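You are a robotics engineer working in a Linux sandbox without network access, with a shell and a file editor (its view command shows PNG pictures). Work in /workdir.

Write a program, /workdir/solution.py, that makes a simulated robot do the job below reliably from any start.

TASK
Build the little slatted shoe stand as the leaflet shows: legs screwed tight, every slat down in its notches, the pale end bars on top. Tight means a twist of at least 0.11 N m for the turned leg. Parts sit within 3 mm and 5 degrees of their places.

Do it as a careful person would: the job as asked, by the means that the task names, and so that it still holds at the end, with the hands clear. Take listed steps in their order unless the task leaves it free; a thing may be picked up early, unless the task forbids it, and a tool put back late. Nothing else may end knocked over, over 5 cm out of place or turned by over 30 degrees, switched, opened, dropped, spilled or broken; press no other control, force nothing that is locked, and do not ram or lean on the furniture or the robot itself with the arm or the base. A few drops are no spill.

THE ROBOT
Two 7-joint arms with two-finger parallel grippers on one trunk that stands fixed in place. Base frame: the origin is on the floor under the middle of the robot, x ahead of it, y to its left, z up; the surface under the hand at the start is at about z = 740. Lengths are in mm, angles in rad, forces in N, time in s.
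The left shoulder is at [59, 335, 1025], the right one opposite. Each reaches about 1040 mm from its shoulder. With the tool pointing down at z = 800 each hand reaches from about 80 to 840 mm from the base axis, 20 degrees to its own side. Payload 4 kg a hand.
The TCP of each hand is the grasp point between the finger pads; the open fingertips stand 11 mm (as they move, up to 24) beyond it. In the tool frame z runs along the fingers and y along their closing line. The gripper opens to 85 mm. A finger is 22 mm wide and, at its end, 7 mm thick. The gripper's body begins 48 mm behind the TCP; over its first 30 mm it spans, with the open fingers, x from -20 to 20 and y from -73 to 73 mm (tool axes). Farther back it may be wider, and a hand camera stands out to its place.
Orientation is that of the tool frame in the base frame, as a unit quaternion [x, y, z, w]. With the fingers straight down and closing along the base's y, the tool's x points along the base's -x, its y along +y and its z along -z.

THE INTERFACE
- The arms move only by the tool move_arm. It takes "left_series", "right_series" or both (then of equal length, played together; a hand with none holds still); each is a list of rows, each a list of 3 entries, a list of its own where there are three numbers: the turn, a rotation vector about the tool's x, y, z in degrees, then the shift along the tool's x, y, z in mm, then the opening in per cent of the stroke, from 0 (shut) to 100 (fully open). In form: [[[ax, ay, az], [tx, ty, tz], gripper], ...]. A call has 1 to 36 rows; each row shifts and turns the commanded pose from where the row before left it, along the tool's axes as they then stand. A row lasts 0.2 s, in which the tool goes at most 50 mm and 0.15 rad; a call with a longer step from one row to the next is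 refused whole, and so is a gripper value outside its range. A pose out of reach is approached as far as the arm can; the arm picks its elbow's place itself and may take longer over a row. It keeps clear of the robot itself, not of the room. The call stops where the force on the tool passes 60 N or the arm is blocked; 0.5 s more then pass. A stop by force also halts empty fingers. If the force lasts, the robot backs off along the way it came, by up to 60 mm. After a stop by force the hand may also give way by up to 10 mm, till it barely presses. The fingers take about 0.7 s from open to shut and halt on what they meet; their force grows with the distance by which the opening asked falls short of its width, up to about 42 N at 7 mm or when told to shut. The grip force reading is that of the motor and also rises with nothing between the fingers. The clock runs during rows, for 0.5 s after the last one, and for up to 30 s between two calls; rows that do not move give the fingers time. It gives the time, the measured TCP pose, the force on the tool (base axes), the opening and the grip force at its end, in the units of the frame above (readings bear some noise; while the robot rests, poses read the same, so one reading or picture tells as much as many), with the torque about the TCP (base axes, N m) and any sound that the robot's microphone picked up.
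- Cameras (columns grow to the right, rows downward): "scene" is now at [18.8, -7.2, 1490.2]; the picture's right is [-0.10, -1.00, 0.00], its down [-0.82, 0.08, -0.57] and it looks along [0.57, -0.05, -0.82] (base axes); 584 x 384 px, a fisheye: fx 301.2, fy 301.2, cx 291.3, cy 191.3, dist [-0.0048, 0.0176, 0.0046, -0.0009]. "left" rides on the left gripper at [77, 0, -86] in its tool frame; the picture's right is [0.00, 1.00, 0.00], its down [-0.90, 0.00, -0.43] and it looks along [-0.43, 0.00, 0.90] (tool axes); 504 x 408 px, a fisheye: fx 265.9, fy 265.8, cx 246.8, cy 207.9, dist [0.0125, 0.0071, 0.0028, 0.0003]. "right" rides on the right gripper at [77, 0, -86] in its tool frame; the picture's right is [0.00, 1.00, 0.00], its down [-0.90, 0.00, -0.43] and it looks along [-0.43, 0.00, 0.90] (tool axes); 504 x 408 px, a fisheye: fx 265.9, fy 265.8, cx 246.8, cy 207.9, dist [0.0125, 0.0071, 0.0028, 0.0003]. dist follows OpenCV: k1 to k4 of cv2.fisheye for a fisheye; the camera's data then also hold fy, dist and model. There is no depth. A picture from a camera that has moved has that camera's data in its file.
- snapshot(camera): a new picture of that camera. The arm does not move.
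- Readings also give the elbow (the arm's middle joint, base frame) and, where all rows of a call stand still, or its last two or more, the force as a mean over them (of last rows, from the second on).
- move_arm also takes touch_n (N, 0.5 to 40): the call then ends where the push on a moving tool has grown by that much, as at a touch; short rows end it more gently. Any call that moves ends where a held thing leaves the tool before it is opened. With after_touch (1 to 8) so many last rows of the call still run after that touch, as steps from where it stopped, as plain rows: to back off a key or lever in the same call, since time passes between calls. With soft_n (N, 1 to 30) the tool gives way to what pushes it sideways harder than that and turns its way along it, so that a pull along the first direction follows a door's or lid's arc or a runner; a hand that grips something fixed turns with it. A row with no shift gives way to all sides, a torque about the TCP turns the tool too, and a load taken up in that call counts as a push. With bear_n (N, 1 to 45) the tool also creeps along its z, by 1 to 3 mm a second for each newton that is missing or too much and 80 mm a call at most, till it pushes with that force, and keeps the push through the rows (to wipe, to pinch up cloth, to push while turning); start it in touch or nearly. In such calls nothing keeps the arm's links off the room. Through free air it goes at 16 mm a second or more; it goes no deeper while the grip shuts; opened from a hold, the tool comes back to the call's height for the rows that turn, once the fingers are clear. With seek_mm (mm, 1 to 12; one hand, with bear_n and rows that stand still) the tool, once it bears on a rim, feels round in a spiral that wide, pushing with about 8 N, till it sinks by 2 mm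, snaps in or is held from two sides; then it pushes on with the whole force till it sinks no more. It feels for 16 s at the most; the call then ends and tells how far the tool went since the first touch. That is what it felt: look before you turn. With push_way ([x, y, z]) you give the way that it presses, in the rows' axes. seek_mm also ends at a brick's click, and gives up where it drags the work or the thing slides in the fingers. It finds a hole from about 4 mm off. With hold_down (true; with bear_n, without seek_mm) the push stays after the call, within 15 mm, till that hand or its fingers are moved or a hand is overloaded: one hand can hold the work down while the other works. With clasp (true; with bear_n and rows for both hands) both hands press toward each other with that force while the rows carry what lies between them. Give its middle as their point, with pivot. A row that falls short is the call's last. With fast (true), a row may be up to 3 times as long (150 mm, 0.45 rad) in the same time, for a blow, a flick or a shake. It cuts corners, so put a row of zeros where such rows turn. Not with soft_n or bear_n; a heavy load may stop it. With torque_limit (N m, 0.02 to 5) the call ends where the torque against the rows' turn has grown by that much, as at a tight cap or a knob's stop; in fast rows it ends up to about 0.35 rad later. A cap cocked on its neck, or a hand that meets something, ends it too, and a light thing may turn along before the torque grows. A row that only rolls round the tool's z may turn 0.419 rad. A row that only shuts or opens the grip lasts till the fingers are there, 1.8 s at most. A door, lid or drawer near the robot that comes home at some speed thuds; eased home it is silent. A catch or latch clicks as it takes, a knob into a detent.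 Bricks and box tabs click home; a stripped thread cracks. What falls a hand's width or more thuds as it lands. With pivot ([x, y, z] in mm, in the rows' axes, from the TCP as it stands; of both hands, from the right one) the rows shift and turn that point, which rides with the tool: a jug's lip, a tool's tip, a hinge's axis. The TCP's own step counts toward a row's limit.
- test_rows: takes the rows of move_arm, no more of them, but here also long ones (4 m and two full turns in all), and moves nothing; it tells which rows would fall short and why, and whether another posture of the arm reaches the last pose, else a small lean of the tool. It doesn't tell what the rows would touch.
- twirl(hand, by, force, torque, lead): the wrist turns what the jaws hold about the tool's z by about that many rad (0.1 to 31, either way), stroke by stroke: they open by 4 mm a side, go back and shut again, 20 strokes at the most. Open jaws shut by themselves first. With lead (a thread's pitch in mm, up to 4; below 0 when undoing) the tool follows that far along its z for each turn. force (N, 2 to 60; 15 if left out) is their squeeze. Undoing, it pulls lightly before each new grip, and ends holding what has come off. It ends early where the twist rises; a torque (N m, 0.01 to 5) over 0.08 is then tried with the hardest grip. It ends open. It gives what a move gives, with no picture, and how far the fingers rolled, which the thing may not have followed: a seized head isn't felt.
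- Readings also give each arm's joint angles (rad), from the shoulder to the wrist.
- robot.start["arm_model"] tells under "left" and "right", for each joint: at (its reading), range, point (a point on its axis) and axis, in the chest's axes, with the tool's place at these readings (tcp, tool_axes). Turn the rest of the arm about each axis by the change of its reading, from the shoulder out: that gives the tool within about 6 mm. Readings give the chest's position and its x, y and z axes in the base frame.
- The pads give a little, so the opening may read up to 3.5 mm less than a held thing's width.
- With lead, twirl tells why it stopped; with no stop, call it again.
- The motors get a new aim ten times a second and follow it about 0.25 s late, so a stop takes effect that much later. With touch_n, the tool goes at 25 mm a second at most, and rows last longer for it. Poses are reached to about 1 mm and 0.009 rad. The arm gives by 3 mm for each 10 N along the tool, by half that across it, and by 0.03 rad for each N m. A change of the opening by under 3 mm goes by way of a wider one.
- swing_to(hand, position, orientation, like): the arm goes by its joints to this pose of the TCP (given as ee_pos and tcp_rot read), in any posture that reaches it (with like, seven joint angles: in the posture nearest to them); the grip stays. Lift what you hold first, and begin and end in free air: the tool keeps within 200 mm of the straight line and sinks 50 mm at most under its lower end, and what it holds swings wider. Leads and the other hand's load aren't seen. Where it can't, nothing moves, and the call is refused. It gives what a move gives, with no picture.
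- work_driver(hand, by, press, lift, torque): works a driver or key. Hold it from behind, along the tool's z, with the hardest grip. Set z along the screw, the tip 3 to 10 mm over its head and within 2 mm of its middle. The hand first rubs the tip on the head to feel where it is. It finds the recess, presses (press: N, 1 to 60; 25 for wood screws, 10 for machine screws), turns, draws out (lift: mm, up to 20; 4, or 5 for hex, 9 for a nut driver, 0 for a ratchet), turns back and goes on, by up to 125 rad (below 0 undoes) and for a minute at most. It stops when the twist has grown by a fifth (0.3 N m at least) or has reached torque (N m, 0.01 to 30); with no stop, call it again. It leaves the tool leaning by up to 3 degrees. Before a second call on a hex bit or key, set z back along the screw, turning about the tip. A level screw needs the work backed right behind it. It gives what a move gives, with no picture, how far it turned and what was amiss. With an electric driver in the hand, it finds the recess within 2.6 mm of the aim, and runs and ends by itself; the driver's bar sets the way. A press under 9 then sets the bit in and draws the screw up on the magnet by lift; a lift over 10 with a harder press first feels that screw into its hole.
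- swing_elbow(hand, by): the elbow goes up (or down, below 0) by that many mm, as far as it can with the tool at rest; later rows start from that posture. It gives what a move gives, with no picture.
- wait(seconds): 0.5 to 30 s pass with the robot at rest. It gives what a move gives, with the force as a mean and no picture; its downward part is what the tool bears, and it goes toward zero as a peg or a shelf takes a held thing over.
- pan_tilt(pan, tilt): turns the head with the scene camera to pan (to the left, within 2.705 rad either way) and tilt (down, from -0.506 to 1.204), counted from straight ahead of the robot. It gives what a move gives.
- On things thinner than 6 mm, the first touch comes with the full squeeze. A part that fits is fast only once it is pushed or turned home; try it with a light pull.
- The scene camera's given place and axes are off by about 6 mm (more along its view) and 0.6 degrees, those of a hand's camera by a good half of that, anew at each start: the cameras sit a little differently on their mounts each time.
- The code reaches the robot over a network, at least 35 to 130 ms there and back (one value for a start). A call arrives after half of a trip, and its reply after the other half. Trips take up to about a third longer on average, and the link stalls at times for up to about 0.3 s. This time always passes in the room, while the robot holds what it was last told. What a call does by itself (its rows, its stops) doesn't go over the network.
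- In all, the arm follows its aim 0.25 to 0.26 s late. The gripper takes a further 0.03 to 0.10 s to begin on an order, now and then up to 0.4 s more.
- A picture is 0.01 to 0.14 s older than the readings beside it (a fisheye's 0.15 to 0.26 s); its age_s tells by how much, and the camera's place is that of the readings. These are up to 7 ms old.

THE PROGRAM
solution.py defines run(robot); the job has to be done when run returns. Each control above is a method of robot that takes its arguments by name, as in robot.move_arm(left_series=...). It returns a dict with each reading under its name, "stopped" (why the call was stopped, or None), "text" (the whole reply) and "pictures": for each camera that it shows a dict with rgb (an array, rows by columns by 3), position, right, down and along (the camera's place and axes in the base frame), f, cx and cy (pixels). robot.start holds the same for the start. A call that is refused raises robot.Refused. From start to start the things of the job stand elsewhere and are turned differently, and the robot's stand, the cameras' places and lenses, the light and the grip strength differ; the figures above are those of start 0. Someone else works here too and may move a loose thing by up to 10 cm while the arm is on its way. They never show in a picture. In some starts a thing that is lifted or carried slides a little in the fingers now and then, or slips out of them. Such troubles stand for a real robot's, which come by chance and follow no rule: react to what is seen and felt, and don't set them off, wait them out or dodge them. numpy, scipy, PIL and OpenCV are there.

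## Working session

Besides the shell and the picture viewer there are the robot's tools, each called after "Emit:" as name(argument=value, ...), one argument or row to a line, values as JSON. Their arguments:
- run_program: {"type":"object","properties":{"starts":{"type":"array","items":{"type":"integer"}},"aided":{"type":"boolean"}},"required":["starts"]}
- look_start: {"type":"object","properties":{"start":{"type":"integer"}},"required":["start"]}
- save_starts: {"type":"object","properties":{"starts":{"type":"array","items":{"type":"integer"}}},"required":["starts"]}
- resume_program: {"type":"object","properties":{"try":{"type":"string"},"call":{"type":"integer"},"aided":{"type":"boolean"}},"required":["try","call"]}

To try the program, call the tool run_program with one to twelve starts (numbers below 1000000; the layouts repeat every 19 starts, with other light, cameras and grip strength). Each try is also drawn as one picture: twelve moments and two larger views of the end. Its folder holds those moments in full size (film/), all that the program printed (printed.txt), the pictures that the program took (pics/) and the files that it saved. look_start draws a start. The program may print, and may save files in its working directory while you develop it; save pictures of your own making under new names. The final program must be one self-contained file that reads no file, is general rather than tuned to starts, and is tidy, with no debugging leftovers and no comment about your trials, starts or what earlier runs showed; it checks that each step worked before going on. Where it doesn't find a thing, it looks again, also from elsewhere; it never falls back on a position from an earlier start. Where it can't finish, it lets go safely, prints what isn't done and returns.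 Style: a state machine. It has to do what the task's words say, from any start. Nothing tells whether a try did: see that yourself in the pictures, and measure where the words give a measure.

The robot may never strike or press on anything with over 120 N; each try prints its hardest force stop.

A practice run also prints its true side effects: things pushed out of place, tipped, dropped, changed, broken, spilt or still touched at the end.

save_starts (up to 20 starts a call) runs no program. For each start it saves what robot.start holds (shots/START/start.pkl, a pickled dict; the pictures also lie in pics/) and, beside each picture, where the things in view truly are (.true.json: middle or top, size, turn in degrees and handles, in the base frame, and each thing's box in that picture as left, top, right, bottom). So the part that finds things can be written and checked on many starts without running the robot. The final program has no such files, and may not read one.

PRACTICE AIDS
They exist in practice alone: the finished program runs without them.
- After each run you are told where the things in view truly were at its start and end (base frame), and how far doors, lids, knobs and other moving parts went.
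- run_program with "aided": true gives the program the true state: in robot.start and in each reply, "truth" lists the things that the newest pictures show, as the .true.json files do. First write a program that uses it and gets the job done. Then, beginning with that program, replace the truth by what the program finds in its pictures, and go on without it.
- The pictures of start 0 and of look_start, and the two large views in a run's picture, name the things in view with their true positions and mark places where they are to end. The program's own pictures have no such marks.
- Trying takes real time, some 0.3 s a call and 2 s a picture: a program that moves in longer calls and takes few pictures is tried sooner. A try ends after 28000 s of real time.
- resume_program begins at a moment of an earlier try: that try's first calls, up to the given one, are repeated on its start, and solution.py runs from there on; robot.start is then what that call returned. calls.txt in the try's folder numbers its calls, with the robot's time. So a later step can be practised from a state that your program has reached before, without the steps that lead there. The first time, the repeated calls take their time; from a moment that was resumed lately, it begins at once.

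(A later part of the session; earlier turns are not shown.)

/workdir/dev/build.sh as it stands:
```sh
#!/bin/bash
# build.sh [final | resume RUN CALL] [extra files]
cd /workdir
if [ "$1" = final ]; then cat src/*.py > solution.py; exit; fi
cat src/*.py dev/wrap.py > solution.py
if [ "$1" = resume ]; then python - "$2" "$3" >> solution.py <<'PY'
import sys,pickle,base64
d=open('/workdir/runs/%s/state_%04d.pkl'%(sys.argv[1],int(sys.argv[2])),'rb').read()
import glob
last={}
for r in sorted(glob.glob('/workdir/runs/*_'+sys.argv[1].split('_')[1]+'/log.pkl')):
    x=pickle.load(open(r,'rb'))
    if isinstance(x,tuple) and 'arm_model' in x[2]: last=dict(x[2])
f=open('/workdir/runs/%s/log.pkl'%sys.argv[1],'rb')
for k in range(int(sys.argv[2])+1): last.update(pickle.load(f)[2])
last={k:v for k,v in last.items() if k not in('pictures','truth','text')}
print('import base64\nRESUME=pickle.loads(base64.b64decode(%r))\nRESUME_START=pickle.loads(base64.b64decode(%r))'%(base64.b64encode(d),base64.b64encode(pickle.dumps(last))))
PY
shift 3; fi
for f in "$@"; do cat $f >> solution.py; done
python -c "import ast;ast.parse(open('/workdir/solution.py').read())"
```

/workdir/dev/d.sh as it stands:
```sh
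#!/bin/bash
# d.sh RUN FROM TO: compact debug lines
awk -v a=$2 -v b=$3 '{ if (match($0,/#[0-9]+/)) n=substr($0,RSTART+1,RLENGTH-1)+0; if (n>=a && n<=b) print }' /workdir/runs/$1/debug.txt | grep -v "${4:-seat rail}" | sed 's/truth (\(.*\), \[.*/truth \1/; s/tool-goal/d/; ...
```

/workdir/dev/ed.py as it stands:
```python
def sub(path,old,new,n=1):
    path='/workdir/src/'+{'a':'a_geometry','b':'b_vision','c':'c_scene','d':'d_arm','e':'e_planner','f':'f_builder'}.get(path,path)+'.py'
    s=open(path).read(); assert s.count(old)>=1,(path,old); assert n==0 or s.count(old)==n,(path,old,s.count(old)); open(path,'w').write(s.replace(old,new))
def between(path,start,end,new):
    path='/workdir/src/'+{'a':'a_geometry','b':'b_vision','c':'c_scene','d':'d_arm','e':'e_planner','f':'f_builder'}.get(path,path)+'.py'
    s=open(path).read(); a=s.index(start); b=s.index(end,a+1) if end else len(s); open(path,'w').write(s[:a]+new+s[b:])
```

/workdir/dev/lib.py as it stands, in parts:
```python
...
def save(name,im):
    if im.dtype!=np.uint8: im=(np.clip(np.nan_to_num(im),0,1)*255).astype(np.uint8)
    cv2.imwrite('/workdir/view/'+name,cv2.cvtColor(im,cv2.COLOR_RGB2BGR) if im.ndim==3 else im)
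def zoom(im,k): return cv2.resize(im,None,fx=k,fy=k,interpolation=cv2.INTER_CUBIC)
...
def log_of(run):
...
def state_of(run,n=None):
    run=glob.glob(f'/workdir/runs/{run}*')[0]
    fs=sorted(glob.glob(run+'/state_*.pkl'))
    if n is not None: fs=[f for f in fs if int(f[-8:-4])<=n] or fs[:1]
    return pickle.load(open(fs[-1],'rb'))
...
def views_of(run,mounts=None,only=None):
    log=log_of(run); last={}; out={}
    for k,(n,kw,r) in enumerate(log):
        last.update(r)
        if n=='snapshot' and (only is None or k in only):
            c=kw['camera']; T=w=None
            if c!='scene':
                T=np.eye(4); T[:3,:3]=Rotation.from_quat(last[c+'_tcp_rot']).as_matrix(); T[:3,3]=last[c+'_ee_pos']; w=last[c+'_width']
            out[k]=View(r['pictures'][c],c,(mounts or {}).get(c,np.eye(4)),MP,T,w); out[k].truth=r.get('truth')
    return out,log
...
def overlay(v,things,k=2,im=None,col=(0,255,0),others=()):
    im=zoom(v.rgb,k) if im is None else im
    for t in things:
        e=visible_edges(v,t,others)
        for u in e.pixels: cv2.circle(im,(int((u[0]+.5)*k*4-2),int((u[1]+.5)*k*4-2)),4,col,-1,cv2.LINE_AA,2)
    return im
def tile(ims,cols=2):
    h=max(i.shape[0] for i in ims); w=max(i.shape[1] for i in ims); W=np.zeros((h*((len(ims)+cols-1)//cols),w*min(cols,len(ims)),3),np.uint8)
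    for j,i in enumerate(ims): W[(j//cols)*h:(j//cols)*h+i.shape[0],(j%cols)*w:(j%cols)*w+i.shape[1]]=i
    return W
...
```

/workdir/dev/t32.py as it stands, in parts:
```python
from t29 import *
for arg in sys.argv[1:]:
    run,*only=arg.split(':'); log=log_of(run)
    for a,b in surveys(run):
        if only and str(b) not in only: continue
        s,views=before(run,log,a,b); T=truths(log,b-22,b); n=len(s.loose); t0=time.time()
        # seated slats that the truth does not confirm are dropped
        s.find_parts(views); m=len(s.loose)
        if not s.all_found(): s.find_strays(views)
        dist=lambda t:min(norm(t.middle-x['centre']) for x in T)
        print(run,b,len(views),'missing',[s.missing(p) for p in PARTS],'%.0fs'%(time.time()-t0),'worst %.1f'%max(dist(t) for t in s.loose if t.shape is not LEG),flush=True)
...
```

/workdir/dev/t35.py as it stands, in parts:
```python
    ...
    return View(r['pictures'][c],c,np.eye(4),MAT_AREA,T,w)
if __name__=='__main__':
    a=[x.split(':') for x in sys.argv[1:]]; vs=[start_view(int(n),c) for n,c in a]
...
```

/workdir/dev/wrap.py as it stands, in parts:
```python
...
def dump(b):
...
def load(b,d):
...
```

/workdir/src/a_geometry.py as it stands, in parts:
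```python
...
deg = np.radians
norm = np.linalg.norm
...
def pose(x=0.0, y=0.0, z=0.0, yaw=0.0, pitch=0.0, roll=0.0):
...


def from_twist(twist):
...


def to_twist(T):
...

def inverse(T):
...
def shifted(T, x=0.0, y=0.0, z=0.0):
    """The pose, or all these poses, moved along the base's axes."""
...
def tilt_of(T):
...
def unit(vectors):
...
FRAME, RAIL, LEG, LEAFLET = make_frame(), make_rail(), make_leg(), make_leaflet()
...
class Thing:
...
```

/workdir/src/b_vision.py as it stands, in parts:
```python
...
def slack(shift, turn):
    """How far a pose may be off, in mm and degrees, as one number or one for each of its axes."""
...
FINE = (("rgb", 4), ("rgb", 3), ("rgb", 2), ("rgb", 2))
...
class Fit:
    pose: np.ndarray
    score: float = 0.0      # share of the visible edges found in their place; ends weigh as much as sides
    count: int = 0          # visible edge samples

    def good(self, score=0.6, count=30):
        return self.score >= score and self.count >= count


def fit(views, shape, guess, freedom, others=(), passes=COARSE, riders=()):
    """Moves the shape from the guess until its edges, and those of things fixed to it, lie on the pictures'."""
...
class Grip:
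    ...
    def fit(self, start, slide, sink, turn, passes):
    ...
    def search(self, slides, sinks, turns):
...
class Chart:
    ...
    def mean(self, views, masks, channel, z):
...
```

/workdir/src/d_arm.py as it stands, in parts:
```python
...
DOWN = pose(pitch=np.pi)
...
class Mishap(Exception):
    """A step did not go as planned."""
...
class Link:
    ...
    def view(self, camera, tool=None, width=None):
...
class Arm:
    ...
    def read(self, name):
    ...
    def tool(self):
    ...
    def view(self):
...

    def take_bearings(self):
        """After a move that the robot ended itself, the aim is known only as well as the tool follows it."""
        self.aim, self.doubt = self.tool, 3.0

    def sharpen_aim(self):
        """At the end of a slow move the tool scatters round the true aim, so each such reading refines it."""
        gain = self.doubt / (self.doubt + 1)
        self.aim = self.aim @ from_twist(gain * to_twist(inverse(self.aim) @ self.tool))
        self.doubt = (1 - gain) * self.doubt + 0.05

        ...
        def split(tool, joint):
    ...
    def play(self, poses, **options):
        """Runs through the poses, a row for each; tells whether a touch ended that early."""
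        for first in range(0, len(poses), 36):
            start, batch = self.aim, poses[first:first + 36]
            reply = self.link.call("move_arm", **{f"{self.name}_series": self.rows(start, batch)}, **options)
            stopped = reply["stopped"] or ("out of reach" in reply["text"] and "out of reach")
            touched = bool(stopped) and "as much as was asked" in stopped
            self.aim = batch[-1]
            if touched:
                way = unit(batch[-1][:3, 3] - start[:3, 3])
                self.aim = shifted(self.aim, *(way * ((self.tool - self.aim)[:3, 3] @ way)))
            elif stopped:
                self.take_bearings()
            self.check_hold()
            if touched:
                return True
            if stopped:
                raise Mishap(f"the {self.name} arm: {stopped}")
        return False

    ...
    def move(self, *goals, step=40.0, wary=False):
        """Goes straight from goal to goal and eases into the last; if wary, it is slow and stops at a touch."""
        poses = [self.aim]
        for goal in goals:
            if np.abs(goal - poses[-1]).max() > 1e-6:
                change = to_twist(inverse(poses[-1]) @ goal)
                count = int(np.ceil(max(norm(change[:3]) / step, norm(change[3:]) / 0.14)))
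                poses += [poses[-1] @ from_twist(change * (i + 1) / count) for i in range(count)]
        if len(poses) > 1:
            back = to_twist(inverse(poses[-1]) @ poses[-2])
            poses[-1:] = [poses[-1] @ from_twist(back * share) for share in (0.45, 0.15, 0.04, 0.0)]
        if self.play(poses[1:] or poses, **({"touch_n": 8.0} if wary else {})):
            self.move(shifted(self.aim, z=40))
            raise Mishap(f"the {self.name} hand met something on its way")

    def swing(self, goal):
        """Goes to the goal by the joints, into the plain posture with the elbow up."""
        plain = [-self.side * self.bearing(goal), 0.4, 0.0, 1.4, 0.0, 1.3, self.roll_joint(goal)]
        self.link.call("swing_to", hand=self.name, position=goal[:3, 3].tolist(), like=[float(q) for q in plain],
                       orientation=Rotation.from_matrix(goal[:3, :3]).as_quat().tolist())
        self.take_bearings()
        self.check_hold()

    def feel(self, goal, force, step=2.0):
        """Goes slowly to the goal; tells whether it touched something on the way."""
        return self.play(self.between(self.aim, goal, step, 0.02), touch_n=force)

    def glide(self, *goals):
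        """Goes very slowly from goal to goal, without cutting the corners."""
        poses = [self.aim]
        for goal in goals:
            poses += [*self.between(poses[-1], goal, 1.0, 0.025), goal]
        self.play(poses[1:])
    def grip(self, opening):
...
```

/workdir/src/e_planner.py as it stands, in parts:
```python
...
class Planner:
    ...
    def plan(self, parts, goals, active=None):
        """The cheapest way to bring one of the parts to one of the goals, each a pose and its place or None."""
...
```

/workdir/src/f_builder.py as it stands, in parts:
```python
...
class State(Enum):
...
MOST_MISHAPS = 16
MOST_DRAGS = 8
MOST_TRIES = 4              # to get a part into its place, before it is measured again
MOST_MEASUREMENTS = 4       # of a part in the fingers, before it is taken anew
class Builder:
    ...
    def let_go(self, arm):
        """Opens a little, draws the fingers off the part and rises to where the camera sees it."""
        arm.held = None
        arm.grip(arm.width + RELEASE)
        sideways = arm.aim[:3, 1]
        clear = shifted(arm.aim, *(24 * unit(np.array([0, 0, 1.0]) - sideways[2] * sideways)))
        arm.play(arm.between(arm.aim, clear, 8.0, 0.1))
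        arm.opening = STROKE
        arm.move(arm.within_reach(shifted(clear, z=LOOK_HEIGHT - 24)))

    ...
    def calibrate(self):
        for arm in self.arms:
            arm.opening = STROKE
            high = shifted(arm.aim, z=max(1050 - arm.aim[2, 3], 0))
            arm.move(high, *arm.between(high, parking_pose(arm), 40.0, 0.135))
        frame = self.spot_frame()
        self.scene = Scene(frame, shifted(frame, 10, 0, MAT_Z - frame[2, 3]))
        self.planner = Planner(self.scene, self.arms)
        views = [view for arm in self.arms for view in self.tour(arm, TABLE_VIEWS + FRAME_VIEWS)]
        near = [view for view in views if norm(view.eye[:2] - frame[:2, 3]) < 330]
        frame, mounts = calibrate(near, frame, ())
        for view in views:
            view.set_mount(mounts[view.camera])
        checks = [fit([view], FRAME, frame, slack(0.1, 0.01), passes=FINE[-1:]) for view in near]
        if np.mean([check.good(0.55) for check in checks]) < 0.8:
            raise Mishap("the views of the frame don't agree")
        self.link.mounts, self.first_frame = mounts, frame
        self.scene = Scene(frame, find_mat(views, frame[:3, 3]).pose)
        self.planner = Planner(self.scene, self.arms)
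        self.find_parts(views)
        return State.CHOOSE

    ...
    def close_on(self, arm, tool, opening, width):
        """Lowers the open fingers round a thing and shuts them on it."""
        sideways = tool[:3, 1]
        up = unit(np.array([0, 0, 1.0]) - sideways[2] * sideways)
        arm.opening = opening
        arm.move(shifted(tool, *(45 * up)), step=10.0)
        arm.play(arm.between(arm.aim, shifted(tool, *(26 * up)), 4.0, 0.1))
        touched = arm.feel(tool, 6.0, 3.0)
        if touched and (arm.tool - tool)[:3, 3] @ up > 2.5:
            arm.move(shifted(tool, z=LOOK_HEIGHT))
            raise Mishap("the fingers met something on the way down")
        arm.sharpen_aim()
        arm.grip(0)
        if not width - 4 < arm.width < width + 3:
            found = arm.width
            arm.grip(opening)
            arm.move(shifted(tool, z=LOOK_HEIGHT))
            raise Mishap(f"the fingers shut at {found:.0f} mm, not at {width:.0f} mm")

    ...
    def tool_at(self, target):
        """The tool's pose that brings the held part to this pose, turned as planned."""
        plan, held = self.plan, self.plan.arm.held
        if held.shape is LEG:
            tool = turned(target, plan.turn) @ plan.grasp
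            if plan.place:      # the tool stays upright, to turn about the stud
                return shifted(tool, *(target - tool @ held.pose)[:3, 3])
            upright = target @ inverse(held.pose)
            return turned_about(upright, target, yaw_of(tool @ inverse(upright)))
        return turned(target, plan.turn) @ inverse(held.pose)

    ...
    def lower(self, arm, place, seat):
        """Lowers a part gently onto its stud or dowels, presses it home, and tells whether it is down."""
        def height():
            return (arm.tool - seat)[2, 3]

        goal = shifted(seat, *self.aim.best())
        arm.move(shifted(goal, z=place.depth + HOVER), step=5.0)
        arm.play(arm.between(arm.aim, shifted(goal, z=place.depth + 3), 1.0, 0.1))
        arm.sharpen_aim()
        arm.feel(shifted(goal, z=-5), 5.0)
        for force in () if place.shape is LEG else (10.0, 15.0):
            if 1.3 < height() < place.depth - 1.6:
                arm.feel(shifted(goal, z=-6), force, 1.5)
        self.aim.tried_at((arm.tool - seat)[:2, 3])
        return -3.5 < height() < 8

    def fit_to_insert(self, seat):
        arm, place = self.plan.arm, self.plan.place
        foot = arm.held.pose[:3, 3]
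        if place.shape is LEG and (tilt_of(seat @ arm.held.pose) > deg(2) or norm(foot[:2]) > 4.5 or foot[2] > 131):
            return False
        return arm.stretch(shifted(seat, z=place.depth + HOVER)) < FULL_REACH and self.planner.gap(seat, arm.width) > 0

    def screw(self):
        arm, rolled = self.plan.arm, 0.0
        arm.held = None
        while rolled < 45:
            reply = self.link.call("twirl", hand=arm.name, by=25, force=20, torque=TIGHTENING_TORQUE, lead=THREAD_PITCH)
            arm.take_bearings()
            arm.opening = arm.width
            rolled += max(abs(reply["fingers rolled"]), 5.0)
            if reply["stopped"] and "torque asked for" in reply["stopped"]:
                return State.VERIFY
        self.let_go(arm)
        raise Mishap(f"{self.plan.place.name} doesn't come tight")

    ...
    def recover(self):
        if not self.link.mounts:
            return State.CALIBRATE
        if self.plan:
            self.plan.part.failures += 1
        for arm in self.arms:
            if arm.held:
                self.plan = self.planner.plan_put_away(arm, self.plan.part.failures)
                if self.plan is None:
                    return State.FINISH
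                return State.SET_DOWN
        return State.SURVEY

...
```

```bash
cd /workdir/dev; cat > t36.py <<'E'
import re,glob,sys,numpy as np
for run in sorted(glob.glob('/workdir/runs/%s*'%sys.argv[1])):
    seq={'left':[],'right':[]}; legs=[]
    for l in open(run+'/debug.txt'):
        m=re.match(r'== #(\d+) t=(\d+) real=\d+ (\w+)(.*)',l)
        if m:
            st=m.group(3)
            if st=='look': arm,shape=m.group(4).split()[:2]
            if st in('screw','survey','make_room','drag') : seq[arm].append(st[:2].upper())
            continue
        m=re.match(r'\s+#(\d+) feel (\w+) tool-goal \[\s*(\S+)\s+(\S+)\s+([^\]\s]+)',l)
        if m and st=='grasp': seq[arm].append('%.1f'%np.hypot(float(m.group(3)),float(m.group(4))))
        if m and st=='insert' and shape=='leg': legs.append('%.1f'%(float(m.group(5))-5))
    print(run[-11:],'L',' '.join(seq['left']),'\n            R',' '.join(seq['right']),'\n            legs',' '.join(legs))
E
python t36.py 018; python t36.py 013 | grep legs;  ./d.sh 018_start25 188 232 | grep -v "^==" 
```

```text
018_start17 L 0.9 0.3 0.7 0.8 SC 0.7 1.8 1.0 SC 0.4 1.5 SC 
            R 2.9 0.5 MA MA 1.1 1.7 SC 1.2 SU SU SU SU SU SU SU SU SU SU SU SU SU SU SU SU 
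            legs 3.9 3.8 3.6 4.1
018_start18 L 0.3 0.9 0.4 SU 0.8 SC 0.5 1.2 SC 1.8 1.0 1.1 0.6 1.0 
            R 1.7 0.8 1.1 0.8 2.4 SC 3.3 SC 0.7 0.8 0.6 1.8 1.8 0.3 
            legs 5.1 12.9 4.1 5.2 13.3 4.2
018_start22 L  
            R  
            legs 
018_start25 L 1.4 0.3 SU 1.1 1.0 SC 1.1 2.1 SC 0.5 SC 2.8 1.1 0.1 1.1 2.2 
            R 0.6 1.0 0.5 0.7 0.6 1.5 SC 1.0 SU 0.4 0.4 0.8 0.4 2.4 
            legs 12.8 12.4 13.7 13.6 13.8 13.7 4.3 4.5 13.4 4.6 12.3 12.2 3.8
018_start27 L 0.5 SU 0.8 SU 2.0 MA MA 0.6 SC 1.7 0.6 2.1 3.2 4.0 1.5 SC 1.2 1.0 1.1 0.3 
            R 0.6 1.0 0.6 1.0 0.5 2.1 SC SU 1.3 1.6 SC 2.6 1.7 SC 0.6 0.1 0.7 0.6 2.3 2.3 1.3 
            legs 13.2 13.8 13.6 4.5 7.5 3.8 13.4 13.1 13.4 13.6 4.5 4.0
018_start28 L 1.8 1.2 1.1 1.2 2.1 2.0 SC 0.1 0.2 SC 0.7 SC 2.1 0.6 0.9 1.1 1.3 
            R 0.4 0.6 SC 0.8 1.0 0.4 0.9 0.6 
            legs 4.2 4.7 4.1 12.6 4.5
018_start30 L 0.9 1.4 0.7 0.5 0.3 0.6 1.4 SC 0.5 1.4 SC 1.6 SC 4.3 1.8 0.1 1.1 
            R 0.5 1.7 SC 2.0 2.1 0.8 1.4 1.7 0.8 
            legs 13.9 13.8 13.8 4.8 5.4 5.3 5.2
018_start33 L 2.4 SC 0.8 0.9 SC 1.0 1.2 0.7 0.6 
            R 0.9 0.9 1.3 1.6 1.1 0.3 1.7 SC 1.4 SC 1.3 0.4 0.6 3.9 4.3 1.2 1.1 
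            legs 4.4 3.9 4.6 3.7
            legs 4.5 12.1 12.1 12.1 14.1 14.0 13.9 4.9 4.5 3.8
            legs 5.5 4.5 4.5 3.8
            legs 13.3 4.3 12.7 4.1 4.6 4.7
            legs 14.4 14.6 14.4 14.5 14.3 5.2 7.5 6.0 4.7
            legs 14.1 5.0 13.3 13.3 4.4 4.1 4.0
            legs 4.1 14.4 14.5 14.4 5.4 5.1 13.8 5.0
            legs 4.3 4.6 13.3 4.6 4.5
            legs 14.1 5.2
 #188 fit end bar 1.00 n105 390.5 20.3 756.2 | 89.7 -0.1 0 moved -1.63 1.15 0.73 | 0.03 -0.08 -0.33
 #188 fit end bar 0.99 n105 390.5 20.2 755.5 | 89.7 0 0 moved -0.15 -0.01 0.01 | 0.00 0.01 -0.01
 #191 fit leg 0.93 n82 604.2 429.2 748.9 | 0 -0 -0 moved -0.49 -0.25 -0.13 | -0.05 -0.04 0.00
 #191 fit leg 0.93 n82 604.2 429.3 749 | -0 -0 -0 moved -0.03 0.10 -0.00 | -0.01 -0.00 -0.00
 #194 feel False d [ 0.4 -0.99 0.1 ] rot [0.06 0.25 0.34] F [-0.4 -0.6 -0.2] T [-0.03 0. -0.01] z 871.1 stretch 570 q7 -19/-29
 #197 measure 0.89 0.5 -1 -122.3 | 180 0.2 0.8 change -0.09 0.17 0.02 | 0.82 -0.10 0.00 mid [604.88 428.93 859.11] truth [557, 511, 828], -107
 #199 as_before 0.83 0.5 -1 -122.3 | 180 0.2 0.8 change 0.41 -0.01 0.68 | 0.07 -0.02 0.00 mid [631.33 225.66 890.51] truth [569, 178, 789], -91
 #199 fit frame 0.91 n218 566.9 75.7 787 | 88.9 0 0 moved -2.31 0.83 0.00 | 0.00 0.00 0.05
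 #202 feel True d [ 1.14 0.21 17.75] rot [0.1 0.34 0.05] F [-1. 0. 0.] T [0.04 0.02 0. ] z 924 stretch 611 q7 -12/-19
 #204 as_before 0.86 0.5 -1 -122.3 | 180 0.2 0.8 change -0.41 -1.01 0.95 | -0.45 0.50 0.00 mid [630.43 223.36 889.71] truth [569, 178, 789], -91
 #204 fit frame 0.91 n238 566.8 75.6 787 | 88.9 0 0 moved -0.10 0.10 0.00 | 0.00 0.00 -0.03
 #207 feel True d [ 0.46 0.04 17.45] rot [0.1 0.46 0.13] F [-0.2 -0.2 0.1] T [ 0.02 -0.01 -0.01] z 923.7 stretch 610 q7 -12/-19
 #209 as_before 0.85 0.5 -1 -122.3 | 180 0.2 0.8 change -0.74 -1.33 1.12 | -0.51 0.86 0.00 mid [630.93 223.66 889.51] truth [569, 178, 789], -91
 #211 measure 0.89 1.7 -0.3 -121.3 | -180 1.4 0.5 change -1.12 -0.74 0.97 | -0.23 1.25 0.00 mid [604.5 428.23 859.25] truth [557, 511, 828], -107
 #213 as_before 0.84 1.7 -0.3 -121.3 | 180 1.4 0.5 change 0.37 -0.89 0.42 | -0.39 -0.35 -0.00 mid [631.97 224.23 889.46] truth [569, 178, 789], -91
 #213 fit frame 0.92 n240 566.7 75.2 787 | 88.9 0 0 moved -0.40 0.01 0.00 | 0.00 0.00 0.07
 #216 feel True d [ 1.04 0.23 18.72] rot [-0.13 0.23 0.09] F [-0.2 0.5 0.4] T [ 0. -0.03 0.01] z 924 stretch 611 q7 -11/-19
 #218 as_before 0.85 1.7 -0.3 -121.3 | 180 1.4 0.5 change 0.04 -0.85 0.50 | -0.41 -0.14 -0.00 mid [630.77 223.53 889.46] truth [569, 178, 789], -91
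 #218 fit frame 0.91 n240 566.6 75.6 787 | 88.9 0 0 moved 0.36 0.15 0.00 | 0.00 0.00 -0.01
 #221 feel True d [ 0.94 0.19 18.62] rot [-0.13 0.23 0.07] F [ 0.5 -0.3 -0.1] T [-0.02 -0.04 0.02] z 923.9 stretch 611 q7 -11/-19
 #223 as_before 0.84 1.7 -0.3 -121.3 | 180 1.4 0.5 change -0.26 -0.76 0.53 | -0.51 0.17 -0.00 mid [630.57 223.63 888.96] truth [569, 178, 789], -91
 #223 fit frame 0.91 n259 567 75.9 787 | 89 0 0 moved 0.37 -0.41 0.00 | 0.00 0.00 0.03
 #226 feel True d [ 0.71 0.09 18.82] rot [-0.13 0.23 0.11] F [0.2 0.1 0. ] T [-0.02 -0.01 0.02] z 924.1 stretch 611 q7 -11/-19
 #228 as_before 0.84 1.7 -0.3 -121.3 | 180 1.4 0.5 change -0.38 -1.05 0.52 | -0.55 0.29 -0.00 mid [630.37 223.93 888.36] truth [569, 178, 789], -91
 #228 fit frame 0.91 n240 566.9 76 787 | 88.9 0 0 moved 0.04 0.12 0.00 | 0.00 0.00 -0.03
 #231 feel True d [ 0.15 0.59 18.72] rot [-0.24 0.24 0.08] F [-0.1 0.4 -0.2] T [-0.02 0. -0.02] z 924 stretch 611 q7 -11/-19
```

```bash
cd /workdir/dev; export OMP_NUM_THREADS=1; cat > t37.py <<'E'
from lib import *
import os
def light(run):
    p=f'/workdir/runs/{run}/light.pkl'
    if not os.path.exists(p):
        pickle.dump([(n,kw,{k:v for k,v in r.items() if k not in('pictures',)}) for n,kw,r in log_of(run)],open(p,'wb'))
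    return pickle.load(open(p,'rb'))
def tool_of(r,c):
    T=np.eye(4); T[:3,:3]=Rotation.from_quat(r[c+'_tcp_rot']).as_matrix(); T[:3,3]=r[c+'_ee_pos']; return T
def adj(D):
    I=inverse(D); R,t=I[:3,:3],I[:3,3]; K=np.array([[0,-t[2],t[1]],[t[2],0,-t[0]],[-t[1],t[0],0]])
    return np.block([[R,K@R],[np.zeros((3,3)),R]])
def replay(log,c,R,Q,every,touchq=1.0):
    last=dict(log[0][2]); A=tool_of(last,c); P=R*1.5; out=[]
    for k,(n,kw,r) in enumerate(log[1:],1):
        last.update(r)
        if n in('twirl','swing_to') and kw['hand']==c: A=tool_of(last,c); P=R*3
        if n!='move_arm' or c+'_series' not in kw: continue
        D=np.eye(4)
        for a,t,g in kw[c+'_series']: D=D@from_twist(np.r_[t,deg(a)])
        B=A@D; J=adj(D); P=J@P@J.T+Q; T=tool_of(last,c); touched=r['stopped'] and 'as much as' in r['stopped']
        if touched:
            way=unit(B[:3,3]-A[:3,3]); B=shifted(B,*(way*((T-B)[:3,3]@way))); w=np.r_[B[:3,:3].T@way,0,0,0]; P=P+touchq*np.outer(w,w)
        elif r['stopped'] or 'bear_n' in kw: A=T; P=R*3; continue
        A=B; e=to_twist(inverse(A)@T)
        step=norm(kw[c+'_series'][-1][1]); slow=0<norm(D[:3,3])<45 and max(norm(x[1]) for x in kw[c+'_series'])<4.1
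        if 'touch_n' in kw and slow: out.append((k,bool(touched),*(T-A)[:3,3],*np.degrees(e[3:])))
        if (every and not touched and norm(D[:3,3])>1) or (slow and not touched):
            K=P@np.linalg.inv(P+R*(1 if slow else every)); A=A@from_twist(K@e); P=P-K@P
    return out
if __name__=='__main__':
    logs=[light(r.split('/')[-1]) for r in sorted(glob.glob('/workdir/runs/018*')) if not r.endswith('22')]
    for sp,sr,qp,qr,every in [(0.6,0.25,0.01,0.001,0),(0.6,0.25,0.1,0.01,0),(0.6,0.25,0.25,0.01,0),(0.6,0.25,0.01,0.001,1),(0.6,0.25,0.01,0.001,3),(0.6,0.25,0.1,0.01,3),(0.6,0.25,0.3,0.01,3),(0.6,0.25,1,0.01,3),(0.6,0.5,0.1,0.01,6)]:
        R=np.diag(slack(sp,sr)**2); Q=np.diag(slack(qp,qr)**2)
        o=np.array([x for log in logs for c in('left','right') for x in replay(log,c,R,Q,every)]); d=norm(o[:,2:4],axis=1); t=o[:,1]>0
        print(sp,sr,qp,qr,every,len(o),'free: rms %.2f p90 %.2f max %.1f z %.2f| touch rms %.2f p90 %.2f | rot'%(np.sqrt((d[~t]**2).mean()),np.percentile(d[~t],90),d[~t].max(),o[~t,4].std(),np.sqrt((d[t]**2).mean()),np.percentile(d[t],90)),o[:,5:].std(0))
E
timeout 550 python t37.py
```

```text
0.6 0.25 0.01 0.001 0 407 free: rms 1.06 p90 1.58 max 3.8 z 1.14| touch rms 1.07 p90 1.52 | rot [0.17 0.18 0.19]
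0.6 0.25 0.1 0.01 0 407 free: rms 0.81 p90 1.32 max 1.7 z 1.13| touch rms 0.78 p90 1.17 | rot [0.16 0.17 0.17]
0.6 0.25 0.25 0.01 0 407 free: rms 0.74 p90 1.17 max 1.7 z 1.11| touch rms 0.71 p90 1.04 | rot [0.16 0.17 0.17]
0.6 0.25 0.01 0.001 1 407 free: rms 1.12 p90 1.64 max 4.5 z 1.14| touch rms 1.21 p90 1.73 | rot [0.17 0.18 0.2 ]
0.6 0.25 0.01 0.001 3 407 free: rms 1.10 p90 1.68 max 4.4 z 1.13| touch rms 1.16 p90 1.67 | rot [0.17 0.18 0.19]
0.6 0.25 0.1 0.01 3 407 free: rms 0.78 p90 1.22 max 2.0 z 1.11| touch rms 0.75 p90 1.16 | rot [0.16 0.17 0.17]
0.6 0.25 0.3 0.01 3 407 free: rms 0.68 p90 1.03 max 1.7 z 1.09| touch rms 0.65 p90 0.97 | rot [0.16 0.17 0.17]
0.6 0.25 1 0.01 3 407 free: rms 0.73 p90 1.16 max 2.1 z 1.09| touch rms 0.66 p90 1.00 | rot [0.16 0.17 0.17]
0.6 0.5 0.1 0.01 6 407 free: rms 0.79 p90 1.22 max 1.8 z 1.11| touch rms 0.77 p90 1.16 | rot [0.17 0.18 0.19]
```

```bash
cd /workdir/dev; export OMP_NUM_THREADS=1; cat > t38.py <<'E'
from t37 import *
def replay2(log,c,gs,gf,gr):
    last=dict(log[0][2]); A=tool_of(last,c); out=[]
    for k,(n,kw,r) in enumerate(log[1:],1):
        last.update(r)
        if n in('twirl','swing_to') and kw['hand']==c: A=tool_of(last,c)
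        if n!='move_arm' or c+'_series' not in kw: continue
        D=np.eye(4)
        for a,t,g in kw[c+'_series']: D=D@from_twist(np.r_[t,deg(a)])
        B=A@D; T=tool_of(last,c); touched=r['stopped'] and 'as much as' in r['stopped']
        if touched: way=unit(B[:3,3]-A[:3,3]); B=shifted(B,*(way*((T-B)[:3,3]@way)))
        elif r['stopped'] or 'bear_n' in kw: A=T; continue
        A=B; e=to_twist(inverse(A)@T)
        slow=0<norm(D[:3,3])<45 and max(norm(x[1]) for x in kw[c+'_series'])<4.1
        if 'touch_n' in kw and slow: out.append((k,bool(touched),*(T-A)[:3,3],*np.degrees(e[3:])))
        if not touched and norm(D[:3,3])>1: A=A@from_twist(e*np.r_[3*[gs if slow else gf],3*[gr]])
    return out
logs=[light(r.split('/')[-1]) for r in sorted(glob.glob('/workdir/runs/018*')) if not r.endswith('22')]
for g in [(.3,.3,.1),(.4,.4,.1),(.4,.4,.2),(.5,.5,.2),(.5,.5,.05),(.6,.6,.15),(.7,.7,.15),(.5,.3,.15),(1,1,.15)]:
    o=np.array([x for log in logs for c in('left','right') for x in replay2(log,c,*g)]); d=norm(o[:,2:4],axis=1); t=o[:,1]>0
    print(g,'free: rms %.2f p90 %.2f max %.1f z %.2f %.2f| touch rms %.2f p90 %.2f | rot'%(np.sqrt((d[~t]**2).mean()),np.percentile(d[~t],90),d[~t].max(),o[~t,4].mean(),o[~t,4].std(),np.sqrt((d[t]**2).mean()),np.percentile(d[t],90)),o[:,5:].std(0),o[:,2:4].mean(0))
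E
timeout 550 python t38.py
```

```text
(0.3, 0.3, 0.1) free: rms 0.68 p90 1.07 max 1.7 z 0.04 1.10| touch rms 0.67 p90 1.04 | rot [0.14 0.16 0.16] [0.09 0.01]
(0.4, 0.4, 0.1) free: rms 0.65 p90 1.02 max 1.7 z 0.05 1.09| touch rms 0.65 p90 0.98 | rot [0.14 0.16 0.16] [0.08 0.  ]
(0.4, 0.4, 0.2) free: rms 0.64 p90 0.98 max 1.7 z 0.05 1.09| touch rms 0.65 p90 1.02 | rot [0.12 0.15 0.13] [0.08 0.01]
(0.5, 0.5, 0.2) free: rms 0.65 p90 0.99 max 1.7 z 0.06 1.09| touch rms 0.64 p90 1.00 | rot [0.12 0.15 0.13] [0.08 0.  ]
(0.5, 0.5, 0.05) free: rms 0.66 p90 1.04 max 1.8 z 0.06 1.08| touch rms 0.65 p90 0.98 | rot [0.16 0.17 0.18] [ 0.08 -0.  ]
(0.6, 0.6, 0.15) free: rms 0.67 p90 1.04 max 1.8 z 0.08 1.09| touch rms 0.64 p90 0.96 | rot [0.13 0.15 0.14] [0.08 0.  ]
(0.7, 0.7, 0.15) free: rms 0.70 p90 1.08 max 1.9 z 0.09 1.09| touch rms 0.65 p90 1.00 | rot [0.13 0.15 0.14] [ 0.08 -0.  ]
(0.5, 0.3, 0.15) free: rms 0.67 p90 1.04 max 1.7 z 0.07 1.09| touch rms 0.65 p90 1.00 | rot [0.13 0.15 0.14] [0.09 0.  ]
(1, 1, 0.15) free: rms 0.80 p90 1.27 max 2.4 z 0.14 1.10| touch rms 0.70 p90 1.05 | rot [0.13 0.15 0.14] [ 0.09 -0.01]
```

```bash
cd /workdir/dev; export OMP_NUM_THREADS=1; cat > t39.py <<'E'
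from lib import *
import re
ims=[]
for arg in sys.argv[1:]:
    run,*ks=arg.split(':'); d=state_of(run); vs,log=views_of(run,d['mounts'],list(map(int,ks))); txt=open('/workdir/runs/%s/debug.txt'%run).read()
    for k in map(int,ks):
        m=re.search(r'#%d (?:measure|as_before) \S+ (\S+) (\S+) (\S+) \| (\S+) (\S+) (\S+)'%k,txt); a=list(map(float,m.groups()))
        H=DOWN@pose(*a[:3],*deg(a[3:])); v=vs[k]; im=overlay(v,[Thing(LEG,v.tool@H)],4)
        raw=zoom(v.rgb,4); ims+=[np.hstack([raw[600:1400,800:1200],im[600:1400,800:1200]])]
save('m.png',tile(ims,2))
E
python t39.py 018_start27:319:321 
```

```text
(no output)
```

View /workdir/view/m.png

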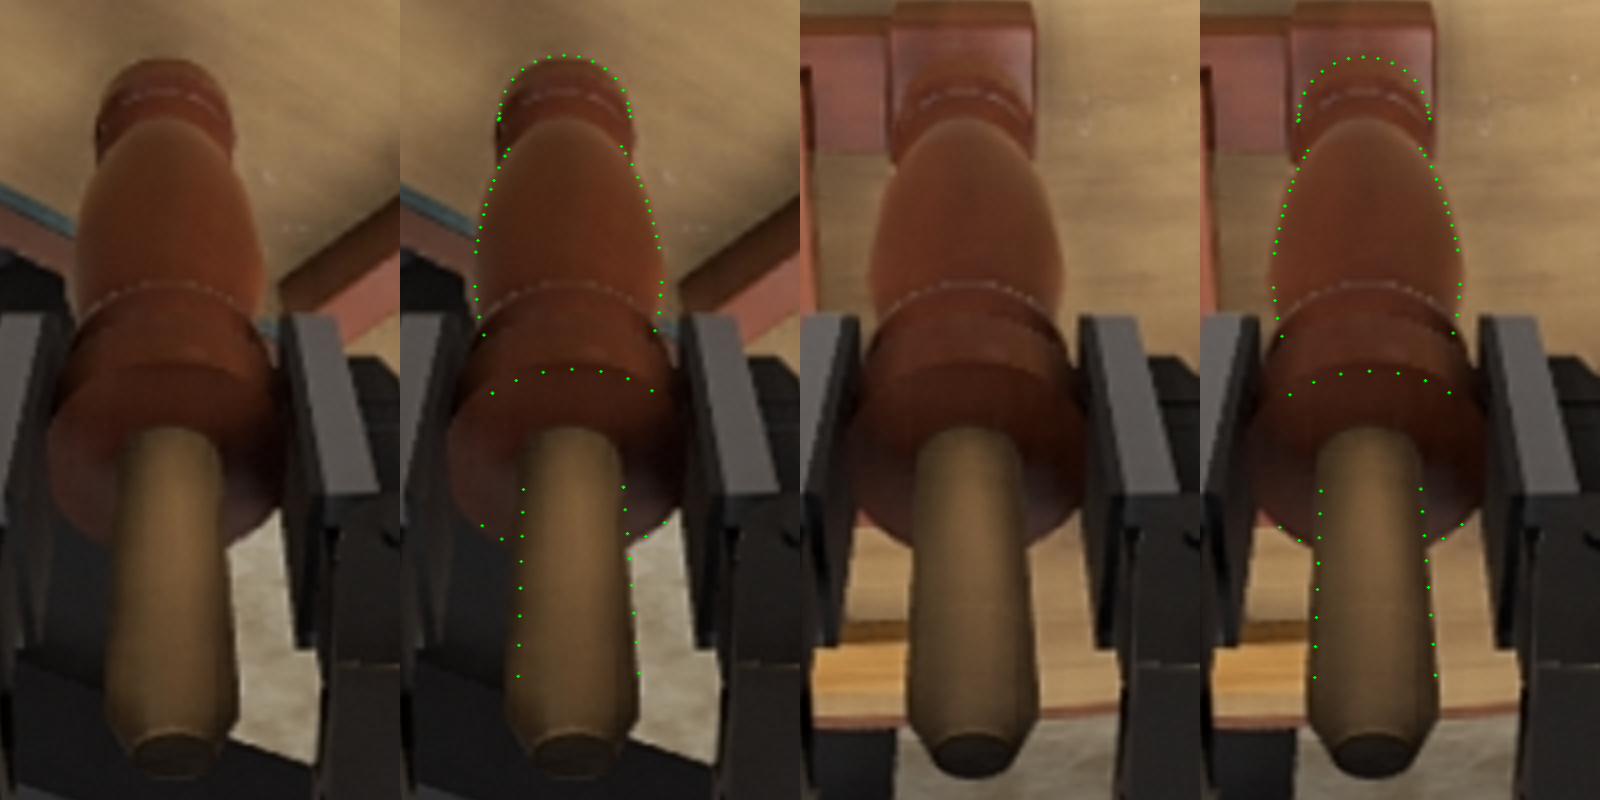

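```bash
cd /workdir/dev; export OMP_NUM_THREADS=1; python - <<'E'
from ed import *
between('d','    def take_bearings','    # Reach','''    def take_bearings(self):
        """After a move that the robot ended itself, the aim is known only as well as the tool follows it."""
        self.aim = self.tool

    def sharpen_aim(self):
        """In free air the tool scatters round the true aim, so each reading there refines it."""
        self.aim = self.aim @ from_twist(np.repeat((0.45, 0.2), 3) * to_twist(inverse(self.aim) @ self.tool))

''')
sub('d','''            raise Mishap(f"the {self.name} hand met something on its way")
''','''            raise Mishap(f"the {self.name} hand met something on its way")
        self.sharpen_aim()

    def creep(self, goal, step):
        self.play(self.between(self.aim, goal, step, 0.1))
        self.sharpen_aim()
''')
sub('d','''        """Goes slowly to the goal; tells whether it touched something on the way."""
        return self.play(self.between(self.aim, goal, step, 0.02), touch_n=force)
''','''        """Goes slowly to the goal; tells whether it touched something on the way."""
        return self.play(self.between(self.aim, goal, step, 0.02), touch_n=force)

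    def feel_down(self, goal, force, step=2.0):
        """The same for a goal straight below, over which the tool first sets itself exactly."""
        above = shifted(goal, z=(self.aim - goal)[2, 3])
        return self.play([above, *self.between(above, goal, step, 0.02)], touch_n=force)
''')
sub('f','''        arm.play(arm.between(arm.aim, clear, 8.0, 0.1))
''','''        arm.creep(clear, 8.0)
''')
sub('f','''        arm.play(arm.between(arm.aim, shifted(tool, *(26 * up)), 4.0, 0.1))
''','''        arm.creep(shifted(tool, *(26 * up)), 4.0)
''')
sub('f','''        arm.sharpen_aim()
        arm.grip(0)
''','''        arm.grip(0)
''')
sub('f','''        arm.play(arm.between(arm.aim, shifted(goal, z=place.depth + 3), 1.0, 0.1))
        arm.sharpen_aim()
        arm.feel(shifted(goal, z=-5), 5.0)
''','''        arm.creep(shifted(goal, z=place.depth + 5), 1.0)
        arm.feel_down(shifted(goal, z=-5), 5.0)
''')
sub('f','''        return -3.5 < height() < 8
''','''        return -3.5 < height() < (9.5 if place.shape is LEG else 8)
''')
sub('f','''            if plan.place:      # the tool stays upright, to turn about the stud
                return shifted(tool, *(target - tool @ held.pose)[:3, 3])
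''','''            if plan.place:      # the tool stays upright, to turn about the stud, and at the height of its grasp
                return shifted(tool, *(target - tool @ held.pose)[:2, 3])
''')
sub('f','''        foot = arm.held.pose[:3, 3]
        if place.shape is LEG and (tilt_of(seat @ arm.held.pose) > deg(2) or norm(foot[:2]) > 4.5 or foot[2] > 131):
            return False
''','''        slid = (arm.held.pose - inverse(self.plan.grasp))[:3, 3]
        if place.shape is LEG and (tilt_of(seat @ arm.held.pose) > deg(2) or max(norm(slid[:2]), slid[2]) > 4.5):
            return False
''')
sub('f','''            if reply["stopped"] and "torque asked for" in reply["stopped"]:
                return State.VERIFY
''','''            if "torque asked for" in (reply["stopped"] or ""):
                return State.VERIFY
            if arm.width < 5:
                break
''')
E
./d.sh 018_start25 69 78; ./d.sh 018_start18 85 94; ./d.sh 018_start27 49 56; python - <<'E'
from t37 import *
for run,a,b,p in (('018_start25',72,82,None),('018_start18',88,98,None),('018_start27',52,62,None)):
    log=light(run); S=[{tuple(t['centre']) for t in log[k][2].get('truth') or []} for k in range(b+20)]
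    old=set().union(*S[:a+1]); new=set().union(*S[a+1:]); print(run,[(k,x) for x in new-old for k in [min(k for k in range(len(S)) if x in S[k])]])
E
```

```text
 #69 fit frame 0.88 n468 567 83.1 787 | 89.9 0 0 moved 0.64 -1.02 0.00 | 0.00 0.00 -0.05
 #69 fit slat 0.93 n64 567.1 182.4 789.6 | 179.9 -1.8 -0.1 moved 0.11 0.67 0.63 | -0.12 -1.75 0.02
 seat lower slat 5 True 0.11 0.67 0.63 | -0.12 -1.75 0.02
>> #69 lower slat 5 is in
== #69 t=155 real=257 choose 
== #69 t=155 real=258 look left slat -> lower slat 4 part 388.2 137.1 756 | -0.2 -0 -0 grasp 12 0 20 | 0 -0 0 open 48
 #71 fit slat 0.92 n73 388.2 136.9 757 | -0.6 0.3 0 moved 0.05 -0.26 0.99 | 0.02 0.36 -0.36
 #71 fit slat 0.98 n73 388.3 136.5 756 | 0.1 -0 -0 moved 0.03 -0.34 0.00 | -0.00 -0.00 0.68
 #71 fit slat 0.99 n73 388.3 137.3 756 | 0.1 -0 -0 moved 0.07 0.75 -0.00 | -0.00 0.00 -0.01
== #71 t=163 real=262 grasp 
 #74 feel False d [ 0.17 0.19 -1.5 ] rot [ 0.34 -0.11 -0.13] F [-1.1 0.1 0.3] T [ 0. -0.05 0.03] z 774.5 stretch 389 q7 115/140
>> #77 grasp: the fingers shut at 0 mm, not at 26 mm
== #77 t=172 real=267 recover 
== #77 t=172 real=267 survey 
 #85 fit frame 0.85 n428 616.3 -14.1 787 | 90.1 0 -0 moved 1.92 0.25 0.00 | -0.00 0.00 0.26
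 #85 fit slat 0.88 n64 616.3 35.9 787.9 | -179.6 1.4 -0.1 moved -0.01 0.00 -1.09 | -0.08 1.33 0.34
 seat lower slat 4 True -0.01 0.00 -1.09 | -0.08 1.33 0.34
>> #85 lower slat 4 is in
== #85 t=181 real=261 choose 
== #85 t=181 real=263 look left slat -> lower slat 3 part 437.1 -28.1 756 | -0.1 -0 0 grasp 12 0 20 | 0 -0 0 open 48
 #87 fit slat 0.91 n73 438.6 -28.3 754.7 | -0.4 -0.5 0.1 moved 1.46 -0.11 -1.34 | 0.06 -0.50 -0.29
 #87 fit slat 0.96 n73 438.4 -28.3 756 | -0.3 0 0 moved -0.18 -0.01 -0.01 | 0.00 0.00 0.06
 #87 fit slat 0.96 n73 438 -27.5 756 | -0.3 0 0 moved -0.44 0.80 0.00 | -0.00 -0.00 0.01
== #87 t=185 real=265 grasp 
 #90 feel False d [ 0.33 0.22 -0.99] rot [-0.11 -0.12 -0.39] F [ 0.3 -0.1 -1.4] T [ 0.02 -0.02 0.03] z 775 stretch 537 q7 105/127
>> #93 grasp: the fingers shut at 0 mm, not at 26 mm
== #93 t=194 real=270 recover 
== #93 t=194 real=270 survey 
>> #49 loose: 11 x slat, 4 x leg, 2 x rail, 2 x end bar
== #49 t=85 real=205 choose 
== #49 t=85 real=208 look left slat -> lower slat 5 part 487.6 53.6 756 | 0.2 -0 0 grasp -12 -0 20 | 180 -0 0 open 48
 #51 fit slat 0.92 n73 487.7 54.2 757.8 | 0 -1.8 -0.6 moved 0.10 0.52 1.85 | -0.61 -1.79 -0.22
 #51 fit slat 0.86 n64 487.7 54.3 756 | 0.1 -0 -0 moved -0.02 0.14 0.00 | -0.00 -0.00 0.11
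 #51 fit slat 0.94 n64 488.1 54.3 756 | -0 -0 -0 moved 0.46 -0.01 -0.00 | 0.00 -0.00 -0.16
== #51 t=118 real=221 grasp 
 #54 feel True d [ 0.16 -0.49 7.9 ] rot [-0.34 -0. 0.22] F [0.7 0.1 1.8] T [-0.03 0.04 0.03] z 783.9 stretch 507 q7 -38/-44
>> #55 grasp: the fingers met something on the way down
== #55 t=126 real=226 recover 
== #55 t=126 real=226 survey 
018_start25 [(73, (375.0, 196.0, 756.0))]
018_start18 []
018_start27 [(53, (467.0, 32.0, 756.0))]
```

```bash
cd /workdir/dev; export OMP_NUM_THREADS=1; python - <<'E'
from ed import *
sub('f','''        checks = [fit([view], FRAME, frame, slack(0.1, 0.01), passes=FINE[-1:]) for view in near]
        if np.mean([check.good(0.55) for check in checks]) < 0.8:
            raise Mishap("the views of the frame don't agree")
''','''        for arm in self.arms:
            fits = [fit([view], FRAME, frame, slack(0.1, 0.01), passes=FINE[-1:]) for view in near if view.camera == arm.name]
            if np.mean([each.good(0.55) for each in fits]) < 0.7:
                raise Mishap(f"the {arm.name} camera doesn't show the frame clearly")
''')
sub('f','''            return State.CALIBRATE
''','''            return State.CALIBRATE if self.mishaps < MOST_CALIBRATIONS else State.FINISH
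''')
sub('f','''MOST_DRAGS = 8
''','''MOST_CALIBRATIONS = 3
MOST_DRAGS = 8
''')
E
(timeout 400 python t32.py 018_start25 018_start17:49 018_start30 > o1.txt 2>&1 &) ; timeout 400 python t32.py 018_start27 018_start18 > o2.txt 2>&1; sleep 15; cat o1.txt o2.txt; ./build.sh
```

```text
018_start25 51 22 missing [0, 0, 0, 0] 27s worst 1.6
018_start25 102 12 missing [0, 0, 0, 0] 6s worst 1.7
     * slat 0.93 375.9 194.7 756.0 | 176.2 -0.0 -0.0 d2
018_start25 382 12 missing [0, 0, 0, 0] 2s worst 2.2
018_start17 49 22 missing [0, 0, 0, 0] 37s worst 1.5
018_start30 49 22 missing [0, 0, 0, 0] 30s worst 1.5
018_start27 49 22 missing [0, 0, 0, 0] 28s worst 1.1
018_start27 80 12 missing [0, 0, 0, 0] 7s worst 1.0
     * slat 0.88 466.9 31.7 756.0 | -0.2 0.0 0.0 d0
018_start27 187 12 missing [0, 0, 0, 0] 6s worst 1.1
     * slat 0.91 466.3 31.7 762.0 | 159.6 -0.0 90.0 d1
018_start27 414 32 missing [0, 0, 0, 0] 26s worst 1.1
     * leg 0.89 667.9 -210.9 801.7 | -166.2 -68.2 0.0 d1
       leg 0.59 774.5 -184.3 845.9 | -165.7 -66.9 -180.0 d41
018_start18 49 22 missing [0, 0, 0, 0] 30s worst 1.4
018_start18 118 12 missing [0, 0, 0, 0] 7s worst 1.6
     * slat 0.99 423.0 40.6 756.0 | 11.0 -0.0 0.0 d1
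```

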